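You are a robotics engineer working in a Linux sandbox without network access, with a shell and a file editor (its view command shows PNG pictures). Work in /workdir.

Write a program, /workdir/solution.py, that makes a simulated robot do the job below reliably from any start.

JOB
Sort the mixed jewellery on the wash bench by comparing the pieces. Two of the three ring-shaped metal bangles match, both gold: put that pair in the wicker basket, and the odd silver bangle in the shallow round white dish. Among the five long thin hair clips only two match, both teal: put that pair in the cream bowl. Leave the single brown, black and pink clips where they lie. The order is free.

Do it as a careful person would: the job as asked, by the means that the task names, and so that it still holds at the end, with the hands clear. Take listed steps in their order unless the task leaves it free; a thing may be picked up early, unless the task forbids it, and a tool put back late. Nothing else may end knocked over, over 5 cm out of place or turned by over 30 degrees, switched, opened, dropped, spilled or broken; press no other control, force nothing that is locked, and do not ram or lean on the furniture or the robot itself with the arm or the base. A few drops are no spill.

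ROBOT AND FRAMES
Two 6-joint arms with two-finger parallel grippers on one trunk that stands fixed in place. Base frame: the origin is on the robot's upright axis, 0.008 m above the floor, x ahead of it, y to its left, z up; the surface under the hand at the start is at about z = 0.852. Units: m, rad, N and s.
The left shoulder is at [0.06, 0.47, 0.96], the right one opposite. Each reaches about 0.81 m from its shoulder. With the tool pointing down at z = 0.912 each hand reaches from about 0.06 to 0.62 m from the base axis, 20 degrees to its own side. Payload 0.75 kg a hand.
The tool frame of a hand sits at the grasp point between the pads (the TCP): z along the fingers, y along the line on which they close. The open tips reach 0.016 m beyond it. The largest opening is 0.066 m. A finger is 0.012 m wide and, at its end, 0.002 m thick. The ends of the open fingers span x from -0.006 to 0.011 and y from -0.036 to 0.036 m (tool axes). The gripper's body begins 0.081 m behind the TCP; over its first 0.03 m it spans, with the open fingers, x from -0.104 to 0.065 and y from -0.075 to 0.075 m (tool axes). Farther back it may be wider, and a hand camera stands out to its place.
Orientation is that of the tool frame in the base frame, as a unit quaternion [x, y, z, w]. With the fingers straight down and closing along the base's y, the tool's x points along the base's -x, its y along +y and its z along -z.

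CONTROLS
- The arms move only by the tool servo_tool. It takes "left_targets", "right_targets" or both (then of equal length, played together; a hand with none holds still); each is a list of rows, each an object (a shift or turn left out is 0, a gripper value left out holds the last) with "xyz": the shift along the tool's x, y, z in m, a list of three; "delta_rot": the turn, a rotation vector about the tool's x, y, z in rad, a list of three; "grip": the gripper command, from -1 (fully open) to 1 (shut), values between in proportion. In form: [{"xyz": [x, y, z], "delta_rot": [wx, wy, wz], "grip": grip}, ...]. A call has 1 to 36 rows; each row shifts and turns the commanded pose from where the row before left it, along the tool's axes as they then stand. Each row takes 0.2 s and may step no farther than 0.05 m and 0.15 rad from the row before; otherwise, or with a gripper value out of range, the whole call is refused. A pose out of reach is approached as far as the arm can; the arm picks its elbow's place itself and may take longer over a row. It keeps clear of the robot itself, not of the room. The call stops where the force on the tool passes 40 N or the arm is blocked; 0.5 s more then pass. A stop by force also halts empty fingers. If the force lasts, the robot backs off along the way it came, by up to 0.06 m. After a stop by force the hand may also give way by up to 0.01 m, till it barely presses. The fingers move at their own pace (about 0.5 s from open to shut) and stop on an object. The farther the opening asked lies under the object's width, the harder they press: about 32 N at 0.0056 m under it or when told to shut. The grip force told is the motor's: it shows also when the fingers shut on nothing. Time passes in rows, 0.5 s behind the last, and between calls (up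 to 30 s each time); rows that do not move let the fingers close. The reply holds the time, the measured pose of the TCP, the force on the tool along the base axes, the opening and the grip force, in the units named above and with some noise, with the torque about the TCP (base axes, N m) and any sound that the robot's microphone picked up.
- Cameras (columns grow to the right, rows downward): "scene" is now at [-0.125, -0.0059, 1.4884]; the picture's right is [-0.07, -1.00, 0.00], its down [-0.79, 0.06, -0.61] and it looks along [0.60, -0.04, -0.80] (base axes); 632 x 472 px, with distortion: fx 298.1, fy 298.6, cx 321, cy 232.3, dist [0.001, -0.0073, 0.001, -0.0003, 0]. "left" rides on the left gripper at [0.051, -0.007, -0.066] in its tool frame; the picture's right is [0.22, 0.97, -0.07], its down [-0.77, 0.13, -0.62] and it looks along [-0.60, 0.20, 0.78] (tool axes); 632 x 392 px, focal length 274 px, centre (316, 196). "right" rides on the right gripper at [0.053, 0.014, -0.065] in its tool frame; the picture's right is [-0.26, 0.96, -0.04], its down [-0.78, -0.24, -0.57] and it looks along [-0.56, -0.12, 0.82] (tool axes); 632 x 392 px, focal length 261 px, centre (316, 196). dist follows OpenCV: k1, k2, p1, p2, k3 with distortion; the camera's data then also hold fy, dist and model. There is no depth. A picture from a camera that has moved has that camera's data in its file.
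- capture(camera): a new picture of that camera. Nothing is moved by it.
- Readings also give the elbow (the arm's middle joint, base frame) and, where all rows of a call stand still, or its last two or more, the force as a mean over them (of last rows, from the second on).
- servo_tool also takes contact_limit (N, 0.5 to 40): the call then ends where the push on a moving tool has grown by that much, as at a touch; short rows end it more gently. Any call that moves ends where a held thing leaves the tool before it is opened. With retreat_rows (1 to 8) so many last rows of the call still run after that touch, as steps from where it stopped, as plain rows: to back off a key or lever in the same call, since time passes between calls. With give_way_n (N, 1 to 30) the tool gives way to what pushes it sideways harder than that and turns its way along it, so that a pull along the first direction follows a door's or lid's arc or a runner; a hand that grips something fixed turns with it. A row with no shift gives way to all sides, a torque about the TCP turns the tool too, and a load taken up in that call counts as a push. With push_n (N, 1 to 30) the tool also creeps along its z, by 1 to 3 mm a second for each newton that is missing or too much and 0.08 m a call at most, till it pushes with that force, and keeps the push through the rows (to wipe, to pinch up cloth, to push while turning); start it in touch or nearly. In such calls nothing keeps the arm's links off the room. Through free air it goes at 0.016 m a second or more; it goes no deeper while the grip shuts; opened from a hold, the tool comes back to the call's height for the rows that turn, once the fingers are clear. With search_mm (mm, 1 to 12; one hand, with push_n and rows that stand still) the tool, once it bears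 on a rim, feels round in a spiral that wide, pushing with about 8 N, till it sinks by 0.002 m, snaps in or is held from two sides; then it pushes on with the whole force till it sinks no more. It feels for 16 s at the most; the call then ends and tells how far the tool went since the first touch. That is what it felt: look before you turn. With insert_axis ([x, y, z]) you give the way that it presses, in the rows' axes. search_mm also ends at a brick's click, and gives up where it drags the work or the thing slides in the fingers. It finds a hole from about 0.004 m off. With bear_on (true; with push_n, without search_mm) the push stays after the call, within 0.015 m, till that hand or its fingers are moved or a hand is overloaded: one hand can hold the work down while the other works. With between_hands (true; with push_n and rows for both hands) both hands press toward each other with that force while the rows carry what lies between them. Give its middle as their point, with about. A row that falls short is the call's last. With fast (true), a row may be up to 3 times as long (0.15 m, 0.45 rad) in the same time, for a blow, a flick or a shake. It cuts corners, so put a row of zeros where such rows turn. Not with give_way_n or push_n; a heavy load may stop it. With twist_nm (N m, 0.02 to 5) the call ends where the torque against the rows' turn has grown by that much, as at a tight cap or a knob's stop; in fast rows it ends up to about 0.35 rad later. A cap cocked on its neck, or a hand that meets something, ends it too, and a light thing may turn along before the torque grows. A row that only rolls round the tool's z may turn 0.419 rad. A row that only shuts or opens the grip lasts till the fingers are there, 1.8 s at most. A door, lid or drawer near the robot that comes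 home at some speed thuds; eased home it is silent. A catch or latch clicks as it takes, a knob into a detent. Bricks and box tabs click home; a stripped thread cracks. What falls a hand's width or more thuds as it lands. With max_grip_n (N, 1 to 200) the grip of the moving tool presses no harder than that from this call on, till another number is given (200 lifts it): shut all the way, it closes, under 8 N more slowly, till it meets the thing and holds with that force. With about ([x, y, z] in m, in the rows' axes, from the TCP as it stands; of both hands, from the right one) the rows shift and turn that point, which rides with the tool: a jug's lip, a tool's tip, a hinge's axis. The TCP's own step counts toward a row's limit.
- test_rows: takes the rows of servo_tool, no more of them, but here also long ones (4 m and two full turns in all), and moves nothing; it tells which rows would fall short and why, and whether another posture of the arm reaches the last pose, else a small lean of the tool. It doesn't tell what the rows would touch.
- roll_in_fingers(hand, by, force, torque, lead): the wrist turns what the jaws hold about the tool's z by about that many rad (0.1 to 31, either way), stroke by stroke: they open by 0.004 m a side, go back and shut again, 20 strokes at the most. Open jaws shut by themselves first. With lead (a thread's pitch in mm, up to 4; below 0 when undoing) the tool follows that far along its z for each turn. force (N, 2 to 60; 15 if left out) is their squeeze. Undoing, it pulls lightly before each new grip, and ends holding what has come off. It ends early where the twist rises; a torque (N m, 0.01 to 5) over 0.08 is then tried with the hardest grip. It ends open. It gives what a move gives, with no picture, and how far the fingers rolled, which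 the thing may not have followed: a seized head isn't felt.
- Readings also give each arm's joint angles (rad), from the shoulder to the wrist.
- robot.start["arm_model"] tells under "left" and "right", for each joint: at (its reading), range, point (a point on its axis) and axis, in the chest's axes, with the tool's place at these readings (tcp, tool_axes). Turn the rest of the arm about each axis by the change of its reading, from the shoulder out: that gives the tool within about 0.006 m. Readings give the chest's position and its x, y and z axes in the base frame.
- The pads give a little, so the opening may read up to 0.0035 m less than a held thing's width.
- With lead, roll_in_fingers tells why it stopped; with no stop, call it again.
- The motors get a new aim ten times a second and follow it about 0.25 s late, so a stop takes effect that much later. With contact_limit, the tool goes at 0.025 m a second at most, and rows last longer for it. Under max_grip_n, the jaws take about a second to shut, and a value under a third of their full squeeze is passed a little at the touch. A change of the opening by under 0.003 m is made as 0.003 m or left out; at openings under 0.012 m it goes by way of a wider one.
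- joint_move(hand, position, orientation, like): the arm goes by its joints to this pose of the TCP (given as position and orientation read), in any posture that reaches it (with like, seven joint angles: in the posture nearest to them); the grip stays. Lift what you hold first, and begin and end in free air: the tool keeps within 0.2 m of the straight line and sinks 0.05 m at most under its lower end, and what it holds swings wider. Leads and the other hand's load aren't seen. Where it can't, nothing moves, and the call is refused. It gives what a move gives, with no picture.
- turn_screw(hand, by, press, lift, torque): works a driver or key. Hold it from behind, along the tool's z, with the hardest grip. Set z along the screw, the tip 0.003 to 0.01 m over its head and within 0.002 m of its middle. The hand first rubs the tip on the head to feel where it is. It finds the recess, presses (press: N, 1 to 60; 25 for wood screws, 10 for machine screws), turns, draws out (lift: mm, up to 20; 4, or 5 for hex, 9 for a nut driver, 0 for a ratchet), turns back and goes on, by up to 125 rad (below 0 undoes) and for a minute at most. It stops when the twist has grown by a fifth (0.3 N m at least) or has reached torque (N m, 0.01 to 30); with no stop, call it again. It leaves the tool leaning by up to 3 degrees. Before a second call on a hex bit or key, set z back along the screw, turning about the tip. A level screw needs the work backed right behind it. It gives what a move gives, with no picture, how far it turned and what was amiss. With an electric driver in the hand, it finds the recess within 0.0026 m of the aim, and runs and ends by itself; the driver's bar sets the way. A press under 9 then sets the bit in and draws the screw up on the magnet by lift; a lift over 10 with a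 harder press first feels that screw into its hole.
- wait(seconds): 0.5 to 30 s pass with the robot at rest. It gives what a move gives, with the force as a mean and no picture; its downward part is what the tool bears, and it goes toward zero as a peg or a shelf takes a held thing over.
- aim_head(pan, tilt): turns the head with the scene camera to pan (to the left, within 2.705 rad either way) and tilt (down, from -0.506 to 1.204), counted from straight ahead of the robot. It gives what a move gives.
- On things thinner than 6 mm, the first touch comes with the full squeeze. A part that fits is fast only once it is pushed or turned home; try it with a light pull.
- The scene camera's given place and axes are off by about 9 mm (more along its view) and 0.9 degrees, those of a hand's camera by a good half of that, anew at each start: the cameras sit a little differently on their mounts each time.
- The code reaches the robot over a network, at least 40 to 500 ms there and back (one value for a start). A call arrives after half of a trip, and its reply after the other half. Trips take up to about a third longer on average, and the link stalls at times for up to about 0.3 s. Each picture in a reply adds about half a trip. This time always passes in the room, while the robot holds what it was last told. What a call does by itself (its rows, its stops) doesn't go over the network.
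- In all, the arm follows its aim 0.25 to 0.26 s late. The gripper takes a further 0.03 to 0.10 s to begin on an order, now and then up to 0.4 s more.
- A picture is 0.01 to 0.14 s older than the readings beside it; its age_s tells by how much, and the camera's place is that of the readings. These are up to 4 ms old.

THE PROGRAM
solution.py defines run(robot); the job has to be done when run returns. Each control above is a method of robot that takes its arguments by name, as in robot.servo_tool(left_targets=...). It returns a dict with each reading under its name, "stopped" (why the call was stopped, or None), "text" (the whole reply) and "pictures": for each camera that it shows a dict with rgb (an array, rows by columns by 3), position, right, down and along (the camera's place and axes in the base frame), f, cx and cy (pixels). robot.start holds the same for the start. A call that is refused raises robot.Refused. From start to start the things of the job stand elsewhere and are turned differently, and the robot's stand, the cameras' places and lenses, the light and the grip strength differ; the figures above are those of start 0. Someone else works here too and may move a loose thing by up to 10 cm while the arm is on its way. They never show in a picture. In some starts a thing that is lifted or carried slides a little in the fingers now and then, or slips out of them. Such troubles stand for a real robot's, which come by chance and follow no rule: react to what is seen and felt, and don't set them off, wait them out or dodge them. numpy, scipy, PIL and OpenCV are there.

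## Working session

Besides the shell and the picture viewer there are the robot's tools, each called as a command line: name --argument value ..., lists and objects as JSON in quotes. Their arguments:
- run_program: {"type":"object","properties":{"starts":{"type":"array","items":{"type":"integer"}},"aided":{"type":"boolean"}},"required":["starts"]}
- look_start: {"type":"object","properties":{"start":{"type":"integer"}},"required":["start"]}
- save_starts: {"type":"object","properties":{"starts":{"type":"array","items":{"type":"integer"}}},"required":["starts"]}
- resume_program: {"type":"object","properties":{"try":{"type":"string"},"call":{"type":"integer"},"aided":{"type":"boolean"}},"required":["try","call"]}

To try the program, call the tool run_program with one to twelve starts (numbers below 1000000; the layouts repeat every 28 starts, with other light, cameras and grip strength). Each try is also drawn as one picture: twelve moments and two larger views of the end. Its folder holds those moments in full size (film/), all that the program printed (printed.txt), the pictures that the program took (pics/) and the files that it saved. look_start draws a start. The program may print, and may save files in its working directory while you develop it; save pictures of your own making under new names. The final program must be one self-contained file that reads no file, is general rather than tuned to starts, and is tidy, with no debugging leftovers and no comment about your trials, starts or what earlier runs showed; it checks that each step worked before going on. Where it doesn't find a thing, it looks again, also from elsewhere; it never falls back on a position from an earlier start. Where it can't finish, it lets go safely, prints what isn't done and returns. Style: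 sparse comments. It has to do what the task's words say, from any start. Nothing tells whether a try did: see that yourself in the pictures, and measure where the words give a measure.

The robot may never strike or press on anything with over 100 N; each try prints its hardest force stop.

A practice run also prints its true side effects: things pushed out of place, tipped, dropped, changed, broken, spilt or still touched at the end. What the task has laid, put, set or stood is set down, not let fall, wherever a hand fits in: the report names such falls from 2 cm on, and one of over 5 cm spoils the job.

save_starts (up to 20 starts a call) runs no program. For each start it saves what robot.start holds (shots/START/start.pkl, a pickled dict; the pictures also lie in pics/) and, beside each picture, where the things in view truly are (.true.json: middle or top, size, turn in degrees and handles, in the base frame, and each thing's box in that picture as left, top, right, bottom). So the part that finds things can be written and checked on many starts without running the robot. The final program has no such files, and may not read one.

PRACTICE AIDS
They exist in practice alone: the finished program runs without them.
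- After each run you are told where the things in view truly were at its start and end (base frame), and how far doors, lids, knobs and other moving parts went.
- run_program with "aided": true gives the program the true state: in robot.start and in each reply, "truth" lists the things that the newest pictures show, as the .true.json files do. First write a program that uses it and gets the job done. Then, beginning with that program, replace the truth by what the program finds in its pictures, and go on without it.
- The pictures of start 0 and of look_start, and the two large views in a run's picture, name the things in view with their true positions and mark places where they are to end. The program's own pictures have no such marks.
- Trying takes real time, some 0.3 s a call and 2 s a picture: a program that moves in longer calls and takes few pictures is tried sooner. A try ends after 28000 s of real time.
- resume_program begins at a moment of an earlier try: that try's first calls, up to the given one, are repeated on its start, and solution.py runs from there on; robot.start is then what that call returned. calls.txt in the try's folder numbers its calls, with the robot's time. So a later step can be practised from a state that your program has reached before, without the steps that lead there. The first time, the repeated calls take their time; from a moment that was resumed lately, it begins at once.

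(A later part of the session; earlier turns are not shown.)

```bash
cd /workdir && wc -l src/*.py && cat src/b_plan.py
```

```text
  724 src/a_see.py
  386 src/b_plan.py
  332 src/c_job.py
   75 src/z_dev.py
 1517 total


HOVER = 0.028
STAND_OFF = 0.08


@dataclass
class Hold:
    """How a piece sits in the hand: its pose seen from the fingertips, in tool axes."""
    kind: str
    pitch: float
    offset: np.ndarray

    def points(self):
        return outline(Thing(self.kind, np.zeros(3))) @ (turn(1, self.pitch) @ DOWN).T + self.offset


@dataclass
class Grasp:
    arm: "Arm"
    tip: np.ndarray  # in the piece's frame, as are the axes
    axes: np.ndarray
    opening: float
    hold: Hold
    cost: float

    def pose(self, piece):
        return piece.pos + piece.axes @ self.tip, piece.axes @ self.axes


class Space:
    """Signed distance to all that stands on the bench around a place."""

    def __init__(self, heights, middle):
        points = patch(middle * [1, 1, 0], 0.2, CELL)
        heights = heights[cell_of(points)]
        solid = np.where(heights > FLOOR + 0.001, heights, -1)[..., None] > CELL * np.arange(64)
        solid[0, 0, 0] = True
        self.corner = points[0, 0]
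        self.field = CELL * np.where(solid, 0.5 - ndimage.distance_transform_edt(solid),
                                     ndimage.distance_transform_edt(~solid) - 0.5).astype(np.float32)

    def clearance(self, tips, axes, points):
        index = (tips[:, :, None] + axes @ points.T - self.corner[:, None]) / CELL
        return ndimage.map_coordinates(self.field, index.swapaxes(0, 1), order=1, cval=0.1).min(1)


def crowding(clearance):
    return (np.maximum(0, 0.012 - clearance) / 0.006) ** 2 + 0.4 * np.maximum(0, 1 - clearance / 0.03)


def tool_axes(yaw, pitch, roll):
    """Fingers down, pitched about their closing line (camera underneath) and rolled across it."""
    return turn(2, yaw) @ DOWN @ turn(0, roll) @ turn(1, -pitch)


def stand_off(tip, axes):
    """Where the hand waits and its camera has a good view of the place."""
    return tip - STAND_OFF * axes[..., 2] + 0.022 * axes[..., 0] * [1, 1, 0] + 0.012 * UP


def plan_release(arm, hold, start_axes, spots, space):
    """The cheapest pose (cost, tip, axes) from which a held piece settles on one of the spots."""
    ring = hold.kind != "teal"
    yaw, slope, roll, lift, spot = lattice(
        np.radians(np.arange(0, 360, 15)), np.radians([0, -8, 8]), np.radians([0, -8, 8, -16, 16]),
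        [0.002, 0.006, 0.010, 0.014, 0.020], np.arange(len(spots))).T
    axes = tool_axes(yaw, hold.pitch + slope, roll)
    fall = lift + (RING_OUT * np.hypot(slope, roll) if ring else 0.3 * CLIP_LENGTH * np.abs(slope))
    tips = spots[spot.astype(int)] + UP * fall[:, None] - axes @ hold.offset
    cost = arm.approach_strain(tips, axes) + (fall / 0.009) ** 2 + (np.hypot(slope, roll) / 0.4) ** 2
    cost += (0.05 if ring else 0.4) * (3 - (axes * start_axes).sum((1, 2)))
    body, piece = arm.body(release_opening(hold.kind)), hold.points()
    best = (np.inf, None, None)
    order = np.argsort(cost)
    for batch in np.array_split(order, len(order) // 400 + 1):
        if cost[batch[0]] >= best[0]:
            break
        room = np.minimum(space.clearance(tips[batch], axes[batch], body),
                          space.clearance(tips[batch], axes[batch], piece) + 0.006)
        total = cost[batch] + crowding(room)
        if total.min() < best[0]:
            best = (total.min(), tips[batch[total.argmin()]], axes[batch[total.argmin()]])
    return best


def grasp_options(arm, piece, space):
    """The cheapest grasp for each way of holding a piece: a bangle by its wall, a clip across its middle."""
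    ring = piece.kind != "teal"
    yaw, roll = lattice(np.radians(np.arange(0, 360, 15 if ring else 180)), np.radians([0, -8, 8, -16, 16, -24, 24])).T
    offsets = lattice([0], [-RING_MID, RING_MID], [0]) if ring else lattice(np.arange(-2, 4) * 0.01, [0], [0])
    frame = piece.axes
    options = []
    for offset, pitch in itertools.product(offsets, np.radians([0, -10, 10, -20, 20, 28, 35, 41, 47])):
        axes = tool_axes(yaw, pitch + 0 * yaw, roll)
        # A pitched finger bears on a bangle's wall behind its tip.
        to_piece = offset - [0.008 * np.sin(pitch) * ring, 0, 0]
        corner = 0.005 * abs(np.sin(pitch))
        # A clip is held by its thin lower plate, of which leaning fingers get less.
        leaning = ((pitch / 0.65) ** 2 + (roll / 0.3) ** 2) * (1 if ring else 4)
        grasps = []
        for opening in ((0.026, 0.020) if ring else (0.032, 0.023)):
            rise = corner + (opening / 2 + 0.002) * np.abs(np.sin(roll))
            lateral = np.outer((rise - 0.006) * np.tan(roll), [0, 1, 0])
            tips = (turn(2, yaw) @ (lateral - to_piece)[..., None])[..., 0] + UP * rise[:, None]
            placed, turned, body = piece.pos + tips @ frame.T, frame @ axes, arm.body(opening)
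            room = np.min([space.clearance(at, turned, body)
                           for at in (placed, placed + HOVER * UP, stand_off(placed, turned))], 0)
            room = np.minimum(room, placed[:, 2] + (turned[:, 2] @ body[body[:, 2] < -0.06].T).min(1))
            cost = (arm.approach_strain(placed, turned) + crowding(room) + leaning
                    + (offset[0] / 0.02) ** 2 + 0.5 * (opening < 0.025))
            hold = Hold(piece.kind, pitch, turn(1, pitch) @ DOWN @ (to_piece - UP * corner))
            grasps.append(Grasp(arm, tips[cost.argmin()], axes[cost.argmin()], opening, hold, cost.min()))
        options.append(min(grasps, key=lambda grasp: grasp.cost))
    return [grasp for grasp in options if np.isfinite(grasp.cost)]


def plan_transfer(arms, piece, spots, heights):
    """The grasp that is cheapest together with its release on one of the spots, or None."""
    here, there = Space(heights, piece.pos), Space(heights, spots.mean(0))
    options = [grasp for arm in arms for grasp in grasp_options(arm, piece, here)]
    best = None
    for grasp in sorted(options, key=lambda grasp: grasp.cost):
        if best and grasp.cost >= best.cost:
            break
        grasp.cost += plan_release(grasp.arm, grasp.hold, grasp.pose(piece)[1], spots, there)[0]
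        if grasp.cost < (best.cost if best else np.inf):
            best = grasp
    return best


def way_out(piece, heights):
    """The direction that takes a piece away from what it nearly touches, or zero if it lies free."""
    room = CELL * ndimage.distance_transform_edt(heights <= FLOOR)
    points, ways = outline(piece), circle(16)
    nearness = np.exp(-room[cell_of(points + 0.01 * ways[:, None])] / 0.008).sum(1)
    return ways[nearness.argmin()] * (room[cell_of(points)].min() < 0.014)


def release_opening(kind):
    return 0.020 if kind == "teal" else 0.014


def resting_spots(vessel, occupied):
    """Where a piece may come to rest in a vessel; the first of a pair leaves room for the second."""
    if vessel.kind == "basket":
        local = lattice(np.array([-0.04, 0.04]) * vessel.scale, [0, -0.012, 0.012], [FLOOR])
        return vessel.pos + local @ vessel.axes.T
    if vessel.kind == "bowl":
        return vessel.pos + UP * CLIP_REST["bowl"] + (circle(6) * 0.011 if occupied else np.zeros((1, 3)))
    return vessel.pos[None] + UP * (FLOOR if vessel.kind == "dish" else 0.0)


class Blocked(Exception):
    """A move ended before its goal."""


class Arm:
    """One arm, moved by the point between its fingertips, in the bench frame."""

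    def __init__(self, robot, side, origin):
        self.robot, self.side, self.origin = robot, side, origin
        model = robot.start["arm_model"][side]
        shoulder, elbow, wrist = np.array(model["point"])[[1, 3, 5]]
        self.shoulder = shoulder + robot.start["chest position"]
        self.span = np.linalg.norm(elbow - shoulder) + np.linalg.norm(wrist - elbow)
        self.hand = np.linalg.norm(model["tcp"] - wrist) + TIP[2]
        self.note(robot.start)
        self.aim = (self.tcp, self.axes)
        camera = View(robot.start["pictures"][side], 0)
        self.camera_axes = camera.axes @ self.axes
        self.camera_pos = (camera.pos - self.tcp) @ self.axes
        self.camera_shift = np.zeros(3)
        self.hold = None
        self.parked = False
        self.calibrated = False
        self.failed_poses = []

    def note(self, reply):
        self.tcp = np.array(reply[self.side + "_position"])
        self.axes = Rotation.from_quat(reply[self.side + "_orientation"]).as_matrix()
        self.opening = reply[self.side + "_opening"]
        self.elbow = np.array(reply[self.side + "_elbow"])
        self.push = reply[self.side + "_wrist_force"][2]

    @property
    def tip(self):
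        return self.tcp + self.axes @ TIP - self.origin

    @property
    def aimed_tip(self):
        return self.aim[0] + self.aim[1] @ TIP - self.origin

    def body(self, opening):
        """Points on the hand's surface in tool axes, seen from between the fingertips."""
        parts = []
        for back in (0, 0.007, 0.014, 0.022, 0.031, 0.042, 0.054, 0.07):
            width, thickness = min(0.005 + 0.36 * back, 0.026), min(0.002 + 0.45 * back, 0.027)
            parts.append(lattice([-width, 0, width], np.array([-1, 1]) * (opening / 2 + thickness), [-back]))
            parts.append(lattice([-width, width], np.array([-1, 1]) * (opening / 2 + 0.08 * back), [-back]))
        camera = self.camera_pos + self.camera_shift - 0.009 * self.camera_axes[2] - TIP
        parts += [lattice([-0.023, 0.02], np.linspace(-0.075, 0.075, 7), [-0.092]),
                  lattice([-0.035, 0.032], np.linspace(-0.075, 0.075, 5), [-0.118]),
                  lattice([-0.11, -0.085, -0.06], [-0.025, 0.025], [-0.112]),
                  lattice([-0.035, 0.035], [-0.035, 0.035], [-0.16, -0.21]),
                  camera + lattice(*[[-0.009, 0.009]] * 3) @ self.camera_axes]
        return np.vstack(parts)

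    def hulls(self):
        """Point sets whose hulls hold the fingers, the hand, the forearm and what is held."""
        body = self.body(self.opening)
        parts = [body[body[:, 2] > -0.071], body[body[:, 2] < -0.069]] + ([self.hold.points()] if self.hold else [])
        joints = np.array([self.tip - self.hand * self.axes[:, 2], self.elbow - self.origin])
        return [self.tip + part @ self.axes.T for part in parts] + [np.vstack(joints[:, None] + lattice(*[[-0.03, 0.03]] * 3))]

    def to_wrist(self, tips, axes):
        return tips + self.origin - self.hand * axes[..., 2] - self.shoulder

    def strain(self, tips, axes):
        """Cost of poses for the arm: it grows toward the joints' limits and is infinite beyond."""
        wrist = self.to_wrist(tips, axes)
        stretch = np.linalg.norm(wrist, axis=1)
        heading = np.arctan2(wrist[:, 1], wrist[:, 0])
        slope = np.arcsin(wrist[:, 2] / stretch) - np.arccos(np.minimum(stretch / self.span, 1))
        forearm = (turn(2, heading) @ turn(1, -slope))[..., 0]
        bend = np.arccos(np.clip((forearm * axes[..., 2]).sum(1), -1, 1))
        hinge = np.cross(forearm, axes[..., 2])
        twist = np.abs(np.arctan2((hinge * axes[..., 0]).sum(1), (hinge * axes[..., 1]).sum(1)))
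        able = (stretch < self.span - 0.008) & (bend > 0.3) & (bend < 2.1) & (twist < 2.7)
        return np.where(able, (np.maximum(0, stretch - self.span + 0.06) / 0.03) ** 2 + 0.08 * twist ** 2, np.inf)

    def approach_strain(self, tips, axes):
        cost = np.maximum(self.strain(tips + HOVER * UP, axes), self.strain(stand_off(tips, axes), axes))
        for tip, failed in self.failed_poses:
            cost += 3.0 * (apart(tips, tip) < 0.02) * ((axes * failed).sum((1, 2)) > 2.95)
        return cost

    def coordinates(self, tip, axes):
        """A pose as tip, lean and yaw, with the yaw on the side that the wrist can turn to."""
        hinge = np.cross(-UP, axes[:, 2])
        lean = hinge * np.arccos(np.clip(-axes[2, 2], -1, 1)) / max(np.linalg.norm(hinge), 1e-9)
        level = Rotation.from_rotvec(-lean).as_matrix() @ axes @ DOWN
        wrist = self.to_wrist(tip, axes)
        heading = np.arctan2(wrist[1], wrist[0])
        return np.r_[tip, lean, heading + wrap(np.arctan2(level[1, 0], level[0, 0]) - heading)]

    def within_reach(self, tip, axes):
        wrist = self.to_wrist(tip, axes)
        farthest = np.sqrt(max((self.span - 0.003) ** 2 - wrist[2] ** 2, 0.01))
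        return tip - wrist * [1, 1, 0] * max(0.0, 1 - farthest / np.hypot(*wrist[:2]))

    def reaches(self, tip, axes):
        return apart(self.within_reach(tip + HOVER * UP, axes), tip) == 0

    def send(self, poses, opening=None, **options):
        rows = []
        for tip, axes in poses:
            tcp = self.within_reach(tip, axes) + self.origin - axes @ TIP
            spin = Rotation.from_matrix(self.aim[1].T @ axes).as_rotvec()
            count = int(max(np.linalg.norm(tcp - self.aim[0]) / 0.045, np.linalg.norm(spin) / 0.148)) + 1
            for k in range(count):
                facing = self.aim[1] @ Rotation.from_rotvec(spin * k / count).as_matrix()
                rows.append({"xyz": ((tcp - self.aim[0]) @ facing / count).tolist(), "delta_rot": (spin / count).tolist()})
            self.aim = (tcp, axes)
        if opening is not None:
            rows = [dict(row, grip=float(np.clip(1 - 2 * opening / FULL_OPEN, -1, 1))) for row in rows]
        self.parked = False
        for first in range(0, len(rows), 36):
            try:
                reply = self.robot.servo_tool(**{self.side + "_targets": rows[first:first + 36]}, **options)
                self.note(reply)
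            except self.robot.Refused as refusal:
                reply = {"stopped": f"refused: {refusal}"}
            [dev("RESYNC", l) for l in reply.get("text", "").split("\n") if "out of reach" in l]  # DEV
            # After a stop or a shortfall, the next rows count from where the hand has got to.
            if reply["stopped"] or any(float(by) > 0.01 for by in re.findall(r"short by (\d+\.\d+) m", reply["text"])):
                self.aim = (self.tcp, self.axes)
            if reply["stopped"]:
                raise Blocked(reply["stopped"])

    def move(self, tip, axes, opening=None, over=None, margin=0.028, step=0.03):
        """Goes straight to a pose, or, given a height map, over whatever stands in the way."""
        start, end = self.coordinates(self.aimed_tip, self.aim[1]), self.coordinates(tip, axes)
        count = int(max(np.linalg.norm((end - start)[:3]) / step, np.linalg.norm((end - start)[3:]) / 0.13)) + 1
        path = np.linspace(start, end, count + 1)
        tips, turns = path[:, :3], Rotation.from_rotvec(path[:, 3:6]).as_matrix() @ turn(2, path[:, 6]) @ DOWN
        poses = list(zip(tips, turns))[1:]
        if over is not None:
            body = self.body(max(self.opening, opening or 0))
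            points = tips[:, None] + np.vstack([body, self.hold.points() if self.hold else body]) @ turns.swapaxes(1, 2)
            lift = (cv2.dilate(over, disc(0.012 / CELL))[cell_of(points)] + margin - points[..., 2]).max(1)
            lift = np.maximum(ndimage.maximum_filter1d(lift, 3), 0)
            if lift.any():
                poses = list(zip(tips + UP * lift[:, None], turns)) + poses[-1:]
        self.send(poses, opening)

    def shift(self, by, opening=None):
        self.send([(self.aimed_tip + by, self.aim[1])], opening)

    def ease(self, by):
        """Aims above where the hand is: a few millimetres end its pressing, a centimetre just lifts it."""
        self.send([(self.tip + UP * by, self.axes)])

    def centre(self, tip):
        """Works off the soft joints' sideways lag, aiming higher when the arm draws in, since it then sags."""
        for _ in range(3):
            error = (tip - self.tip) * [1, 1, 0]
            if np.linalg.norm(error) < 0.0015 or apart(self.aimed_tip + error, tip) > 0.02:
                break
            inward = apart(self.tip + self.origin, self.shoulder) - apart(tip + self.origin, self.shoulder)
            self.shift(error + UP * max(0.0, min(1.5 * inward, tip[2] + HOVER + 0.015 - self.aimed_tip[2])))

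    def lower(self, tip, beyond, relief=0.004):
        """Steps down to a place, or as far beyond it; tells whether it met something, and then just touches it."""
        stalled, free_push = 0.0, None
        for _ in range(30):
            height = self.tip[2]
            if height < tip[2] - beyond + 0.001:
                break
            step = float(np.clip(height - tip[2] - 0.005, 0.0025, 0.008))
            drift = np.clip(0.6 * (tip - self.tip) * [1, 1, 0], -0.002, 0.002) * (stalled == 0 and apart(tip, self.tip) > 0.0015)
            self.shift(drift - UP * step)
            sunk = height - self.tip[2]
            if sunk > 0.5 * step and (free_push is None or self.push < free_push + 6):
                stalled, free_push = 0.0, self.push
                continue
            stalled += max(step - sunk, 0.001)
            if free_push is None:
                met = (stalled > 0.018 and self.tip[2] - self.aimed_tip[2] > 0.01) or self.push > 22
            else:
                met = stalled > 0.008 or self.push - free_push > (3 if stalled > 0.0035 else 9)
            if met:
                self.ease(relief)
                return True
        return False

    def withdraw(self, all_the_way=True):
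        tip, axes = np.r_[self.aimed_tip[:2], self.tip[2]], self.aim[1]
        path = [tip + UP * height for height in (0.012, 0.024, HOVER + 0.01)]
        if all_the_way:
            path.extend(np.linspace(path[-1], stand_off(tip, axes) + 0.01 * UP, 4)[1:])
        self.send([(point, axes) for point in path])

    def grip(self, opening, force=200):
        """Opens or shuts the fingers, lifting them a little if they catch."""
        for _ in range(3):
            try:
                return self.send([(self.aimed_tip, self.aim[1])] * 2, opening, max_grip_n=force)
            except Blocked:
                self.ease(0.01)

    def take(self, width):
        """Shuts the fingers with their tips on the surface, for a deep hold; tells whether they hold that width."""
        self.grip(width + 0.006, force=5)
        self.lower(self.tip - 0.002 * UP, 0.008, relief=-0.002)
        self.grip(0.0)
        for relief in (0.004, 0.012):
            if self.opening > width + 0.0045:
                self.ease(relief)
                self.grip(0.0)
        dev("shut", self.opening)  # DEV
        return 0.4 * width < self.opening < width + 0.008

    def look(self):
        """A hand camera picture in the bench frame, with the fingers and what they hold masked."""
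        picture = self.robot.capture(camera=self.side)["pictures"][self.side]
        view = View(picture, self.axes @ self.camera_shift - self.origin)
        self.tcp = np.array(picture["position"]) - self.axes @ self.camera_pos
        view = view.hiding([self.tcp - self.origin + ((FINGER + [0, self.opening / 2, 0]) * [1, side, 1]) @ self.axes.T
                            for side in (1, -1)], 4)
        return view.hiding([self.tip + self.hold.points() @ self.axes.T], 8) if self.hold else view

    def calibrate(self):
        """Finds how the hand camera really sits from where it sees the open fingers."""
        best = 0.0
        for _ in range(3):
            self.grip(FULL_OPEN)
            view = View(self.robot.capture(camera=self.side)["pictures"][self.side], 0)
            shift, score = camera_error(view, self.tcp, self.axes, self.opening)
            dev("calibrate", self.side, shift, score)  # DEV
            if score > best:
                best, self.camera_shift, self.camera_pos = score, shift, (view.pos - self.tcp) @ self.axes
            if score > 0.4:
                break
            self.shift(np.array([0.03, 0.0, 0.0]))
        self.calibrated = True
```

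```bash
cd /workdir && cat src/c_job.py
```

```text
class Sorter:
    def __init__(self, robot):
        self.robot = robot
        self.frame = Frame(np.array(robot.start["pictures"]["scene"]["position"]))
        self.arms = [Arm(robot, side, self.frame.origin) for side in ("left", "right")]
        self.bench = Bench()
        self.surveyed = None
        self.failures = []

    def sort(self):
        for _ in range(30):
            try:
                if not self.advance():
                    break
            except Blocked as reason:
                print("A move ended early:", reason)
                self.recover()

    def advance(self):
        """Looks at the bench and deals with one piece; tells whether there was anything to do."""
        self.survey()
        for arm in self.arms:
            if self.holds(arm):
                self.deliver(arm, self.home_of(arm.hold))
                return True
        piece = self.next_piece() or self.search()
        if piece:
            self.failures.append(piece.pos)
            if self.transfer(piece):
                self.failures.pop()
        return bool(piece)

    def finish(self):
        for arm in self.arms:
            for _ in range(3):
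                try:
                    self.put_aside(arm)
                    self.park(arm)
                    break
                except Blocked:
                    self.recover()
        for kind in WANTED:
            if self.bench.missing(kind):
                print(f"Not done: {NAME[kind]}s seen in the {HOME_OF[kind]}: {self.bench.count(kind)} of {WANTED[kind]}.")
        if not any(map(self.bench.missing, WANTED)):
            print("All five pieces are sorted.")

    def recover(self):
        for arm in self.arms:
            if not arm.parked:
                with contextlib.suppress(Blocked):
                    arm.withdraw()

    def park(self, arm):
        if not arm.parked:
            tip = np.array([0.25, 0.45 * np.sign(arm.shoulder[1]), 0.21]) - arm.origin * [1, 1, 0]
            arm.move(tip, DOWN, None if arm.hold else FULL_OPEN, over=self.bench.heights(), step=0.04)
            if not arm.calibrated:
                arm.calibrate()
            arm.parked = True

    def clear_way(self, arm):
        for other in self.arms:
            if other is not arm:
                self.park(other)

    def scene(self):
        view = View(self.robot.capture(camera="scene")["pictures"]["scene"], -UP * NOMINAL_BENCH_Z)
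        return view.hiding([hull for arm in self.arms if not arm.parked for hull in arm.hulls()], 4)

    def has_moved(self, thing):
        """Whether a thing has left its place since the last survey; None if an arm hides it."""
        return is_changed(self.surveyed, self.scene(), thing)

    def survey(self):
        for arm in self.arms:
            self.park(arm)
        for pan, tilt in ((0.0, 0.85), (0.25, 0.95), (-0.25, 0.75)):
            if len(self.bench.vessels) < 3:
                self.robot.aim_head(pan=pan, tilt=tilt)
            self.surveyed = self.scene()
            self.bench.read(self.surveyed)
            if len(self.bench.vessels) == 3:
                break
        dev("survey", *self.bench.vessels.values(), *self.bench.loose)  # DEV

    def home_of(self, piece):
        return self.bench.vessels.get(HOME_OF[piece.kind])

    def setbacks(self, piece):
        return sum(apart(piece.pos, place) < 0.025 for place in self.failures)

    def next_piece(self):
        pieces = [piece for piece in self.bench.loose
                  if self.home_of(piece) and self.bench.missing(piece.kind) and self.setbacks(piece) < 6]
        return min(pieces, default=None,
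                   key=lambda piece: (self.setbacks(piece) // 2, ["gold", "teal", "silver"].index(piece.kind), -piece.score))

    def search(self):
        """Looks with the hands into the vessels, behind them and elsewhere, till a missing piece shows."""
        bench = self.bench
        for stray in list(bench.loose):
            if not bench.missing(stray.kind) and not self.setbacks(stray):
                self.failures.append(stray.pos)
                bench.stored = [piece for piece in bench.stored if piece.kind != stray.kind]
                self.inspect(self.home_of(stray).pos)
        kinds = [kind for kind in sorted(WANTED, key=bench.missing, reverse=True) if HOME_OF[kind] in bench.vessels]
        spots = [bench.vessels[HOME_OF[kind]].pos + [ahead, 0, 0] for kind in kinds for ahead in (0.0, 0.11)]
        for spot in spots + list(lattice([-0.45, -0.25, 0.25, 0.45], [0.30, 0.50], [0.0])[:, [1, 0, 2]]):
            if self.next_piece() or not any(map(bench.missing, kinds)):
                break
            self.inspect(spot)
        return self.next_piece()

    def inspect(self, spot):
        self.bench.inspect(self.look_down_on(spot), spot)

    def look_down_on(self, spot):
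        """A hand camera picture of a place, from as steeply above as an arm can get."""
        self.frame.centre_on(spot)
        yaw, pitch = np.radians(lattice(np.arange(0, 360, 20), np.arange(-50, 51, 10))).T
        axes = tool_axes(yaw, pitch, 0 * yaw)
        sight = axes @ [-0.3, 0, 0.954]
        options = []
        for arm in self.arms:
            tips = spot + sight * 0.23 / sight[:, 2:] - axes @ (arm.camera_pos - TIP)
            cost = arm.strain(tips, axes) + 10 * (1 + sight[:, 2])
            options.append((cost.min(), arm, tips[cost.argmin()], axes[cost.argmin()]))
        cost, arm, tip, axes = min(options, key=lambda option: option[0])
        if np.isfinite(cost):
            self.clear_way(arm)
            arm.move(tip, axes, FULL_OPEN, over=self.bench.heights())
        return arm.look()

    def spots_in(self, target):
        return resting_spots(target, self.bench.count("teal") > 0)

    def plan(self, piece, heights, arms):
        """A grasp and where it takes the piece: home, or to a bare place from where that is much easier."""
        home = self.home_of(piece)
        grasp = plan_transfer(arms, piece, self.spots_in(home), heights)
        plan, to_beat = ((grasp, home), grasp.cost - 2) if grasp else (None, np.inf)
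        for place in self.bench.free_places(heights):
            if to_beat < 5:
                break
            onward = plan_transfer(self.arms, Thing(piece.kind, place.pos), self.spots_in(home), heights)
            grasp = onward and onward.cost < to_beat and plan_transfer(arms, piece, self.spots_in(place), heights)
            if grasp and grasp.cost + onward.cost < to_beat:
                plan, to_beat = (grasp, place), grasp.cost + onward.cost
        return plan

    def transfer(self, piece):
        self.frame.centre_on(piece.pos)
        lined_up = []
        for _ in range(5):
            heights = self.bench.heights(without=piece)
            plan = lined_up and self.plan(piece, heights, lined_up) or self.plan(piece, heights, self.arms)
            if not plan:
                return False
            grasp, target = plan
            arm = grasp.arm
            dev("grasp", piece, grasp.arm.side, np.degrees(grasp.hold.pitch), np.degrees(np.arcsin(grasp.axes[2, 1])), grasp.opening, grasp.cost, target.kind)  # DEV
            self.clear_way(arm)
            tip, axes = grasp.pose(piece)
            arm.failed_poses.append((tip, axes))
            arm.move(stand_off(tip, axes), axes, grasp.opening, over=heights)
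            expected = self.frame.origin + outline(piece)
            if not self.sight_piece(arm, piece):
                return False
            if apart(self.frame.origin + outline(piece), expected).max() < 0.02 and arm.reaches(*grasp.pose(piece)):
                return self.pick(piece, grasp, way_out(piece, heights)) and self.deliver(arm, target)
            arm.failed_poses.pop()
            lined_up = [arm]
        return False

    def spot(self, view, piece, reach, depth):
        """The piece as a picture shows it near its expected place, or None."""
        if piece.kind == "teal":
            found = [clip for clip in find_clips(view, patch(piece.pos, reach + 0.05, CELL)) if not self.bench.is_home(clip)]
        else:
            area = patch(piece.pos, reach, CELL if reach > 0.04 else 0.002)
            found = [ring for ring in find_rings(view, area, depth, piece.lean)
                     if ring.score > 0.5 and nearest([piece] + self.bench.stored, ring.pos, reach) is piece]
        dev("spot", *found)  # DEV
        return min((other for other in found if apart(other.pos, piece.pos) < reach), default=None,
                   key=lambda other: np.linalg.norm(other.pos - piece.pos) - 0.1 * other.score
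                   + 0.05 * abs(wrap(other.yaw - piece.yaw, np.pi)))

    def sight_piece(self, arm, piece):
        """Checks from close up that a piece is there and is what it seemed, and lines up on it."""
        seen = self.spot(arm.look(), piece, 0.055, 0.025)
        if not seen:
            self.bench.loose.remove(piece)
            return False
        tint = (seen.tint + piece.tint) / 2
        if piece.kind not in ("teal", metal(tint)) and not piece.close:
            self.bench.loose.remove(piece)
            self.bench.add([replace(piece, kind=metal(tint), tint=tint, close=True)])
            return False
        # A large offset is the cameras' error only if the scene camera still sees the piece in its place.
        if apart(seen.pos, piece.pos) > 0.015 and not piece.close and self.has_moved(piece) is not False:
            self.park(arm)
            if self.has_moved(piece):
                return False
        self.frame.line_up(piece, seen)
        return True

    def pick(self, piece, grasp, away):
        """Takes up a piece, shutting and lifting so that it moves away from a close neighbour."""
        arm, width = grasp.arm, CLIP_WIDTH if piece.kind == "teal" else RING_OUT - RING_IN
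        across = grasp.axes[:, 1] * [1, 1, 0]
        grasp.tip = grasp.tip + across * (away @ piece.axes @ across) * (grasp.opening - width) / 6
        tip, axes = grasp.pose(piece)
        arm.move(tip + HOVER * UP, axes, step=0.02)
        for _ in range(3):
            arm.centre(tip)
            seen = apart(tip, arm.tip) < 0.008 and self.spot(arm.look(), piece, 0.02, 0.01)
            if not seen:
                dev("give up", arm.tip - tip)  # DEV
                arm.withdraw()
                return False
            self.frame.line_up(piece, seen)
            tip, axes = grasp.pose(piece)
            if apart(tip, arm.tip) < 0.004:
                break
        arm.move(arm.aimed_tip, axes)
        if arm.lower(tip, -0.004 if any(piece.lean) else 0.015):
            dev("touch", arm.tip - tip)  # DEV
            self.frame.origin[2] += np.clip(arm.tip[2] - tip[2], -0.009, 0.005)
        if arm.tip[2] < tip[2] + 0.007 and arm.take(width):
            arm.hold = grasp.hold
            arm.failed_poses.pop()
            self.bench.loose.remove(piece)
            if not piece.close:
                self.frame.fix(piece.pos)
            if piece.kind == "teal" and away.any():
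                arm.ease(0.005)
                arm.move(arm.aimed_tip + 0.016 * away + 0.004 * UP, axes, step=0.004)
        else:
            arm.ease(0.006)
            arm.grip(grasp.opening)
        arm.withdraw(all_the_way=not arm.hold)
        return self.holds(arm)

    @staticmethod
    def holds(arm):
        if arm.hold and arm.opening < 0.0012:
            print(f"The {NAME[arm.hold.kind]} slipped out of the fingers.")
            dev("LOST")  # DEV
            arm.hold = None
        return bool(arm.hold)

    def deliver(self, arm, target):
        watch = target.kind != "bench"
        for _ in range(4):
            if self.place(arm, target, watch):
                return True
            if not arm.hold:
                return False
            self.survey()
            again = self.bench.vessels.get(target.kind, target)
            watch, target = apart(again.pos, target.pos) > 0.004, again
        self.put_aside(arm)
        return False

    def put_aside(self, arm):
        for place in self.bench.free_places(self.bench.heights()):
            if self.holds(arm):
                self.place(arm, place, watch=False)

    def place(self, arm, target, watch):
        """Sets the held piece down in a vessel or on the bench; with watch, only if the target stays put."""
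        self.frame.centre_on(target.pos)
        hold, heights, spots = arm.hold, self.bench.heights(), self.spots_in(target)
        cost, tip, axes = plan_release(arm, hold, arm.axes, spots, Space(heights, target.pos))
        if not np.isfinite(cost) or (watch and self.has_moved(target)):
            return False
        dev("release", cost, tip + axes @ hold.offset - target.pos, np.degrees(np.arcsin(axes[2, :2])))  # DEV
        if hold.kind == "teal":
            # A clip sits at the very fingertips, so it is carried low.
            arm.move(tip + HOVER * UP, axes, over=heights, margin=0.022, step=0.022)
        else:
            arm.move(stand_off(tip, axes), axes, over=heights)
        if not self.holds(arm) or (watch and self.has_moved(target)):
            return False
        if target.kind in RIM_RADIUS:
            shift, score = rim_shift(arm.look(), target)
            dev("rim", shift, score)  # DEV
            self.frame.origin += 0.5 * shift * (score > 0.5)
        arm.failed_poses.append((tip, axes))
        arm.move(tip + HOVER * UP, axes, step=0.02)
        arm.centre(tip)
        ready = self.holds(arm) and apart(tip, arm.tip) < 0.012 and not (watch and self.has_moved(target))
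        if ready:
            arm.lower(tip, 0.0 if target.kind in RIM_RADIUS else 0.012)
        dev("set", ready, arm.tip - tip, arm.opening)  # DEV
        if not ready or arm.tip[2] > tip[2] + 0.02:
            arm.withdraw()
            return False
        arm.failed_poses.pop()
        arm.grip(release_opening(hold.kind))
        arm.hold = None
        arm.withdraw()
        resting = Thing(hold.kind, (tip + axes @ hold.offset) * [1, 1, 0] + UP * spots[0, 2], np.arctan2(*axes[1::-1, 0]))
        return target.kind == "bench" or self.confirm(arm, resting)

    def confirm(self, arm, resting):
        """Checks that one more piece now lies in the vessel, if need be from straight above."""
        arm.grip(FULL_OPEN)
        seen = self.find_stored(arm.look(), resting) or self.find_stored(self.look_down_on(resting.pos * [1, 1, 0]), resting)
        if seen:
            self.bench.stored.append(seen)
        return bool(seen)

    def find_stored(self, view, resting):
        if resting.kind == "teal":
            cover = teal_cover(view, self.home_of(resting))
            dev("cover", cover)  # DEV
            return resting if cover > 0.35 + 0.8 * self.bench.count("teal") else None
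        ring = self.spot(view, resting, 0.04, 0.01)
        settled = ring and replace(resting, pos=ring.pos)
        return settled if ring and self.bench.is_home(settled) else None


def run(robot):
    sorter = Sorter(robot)
    try:
        sorter.sort()
    finally:
        sorter.finish()
```

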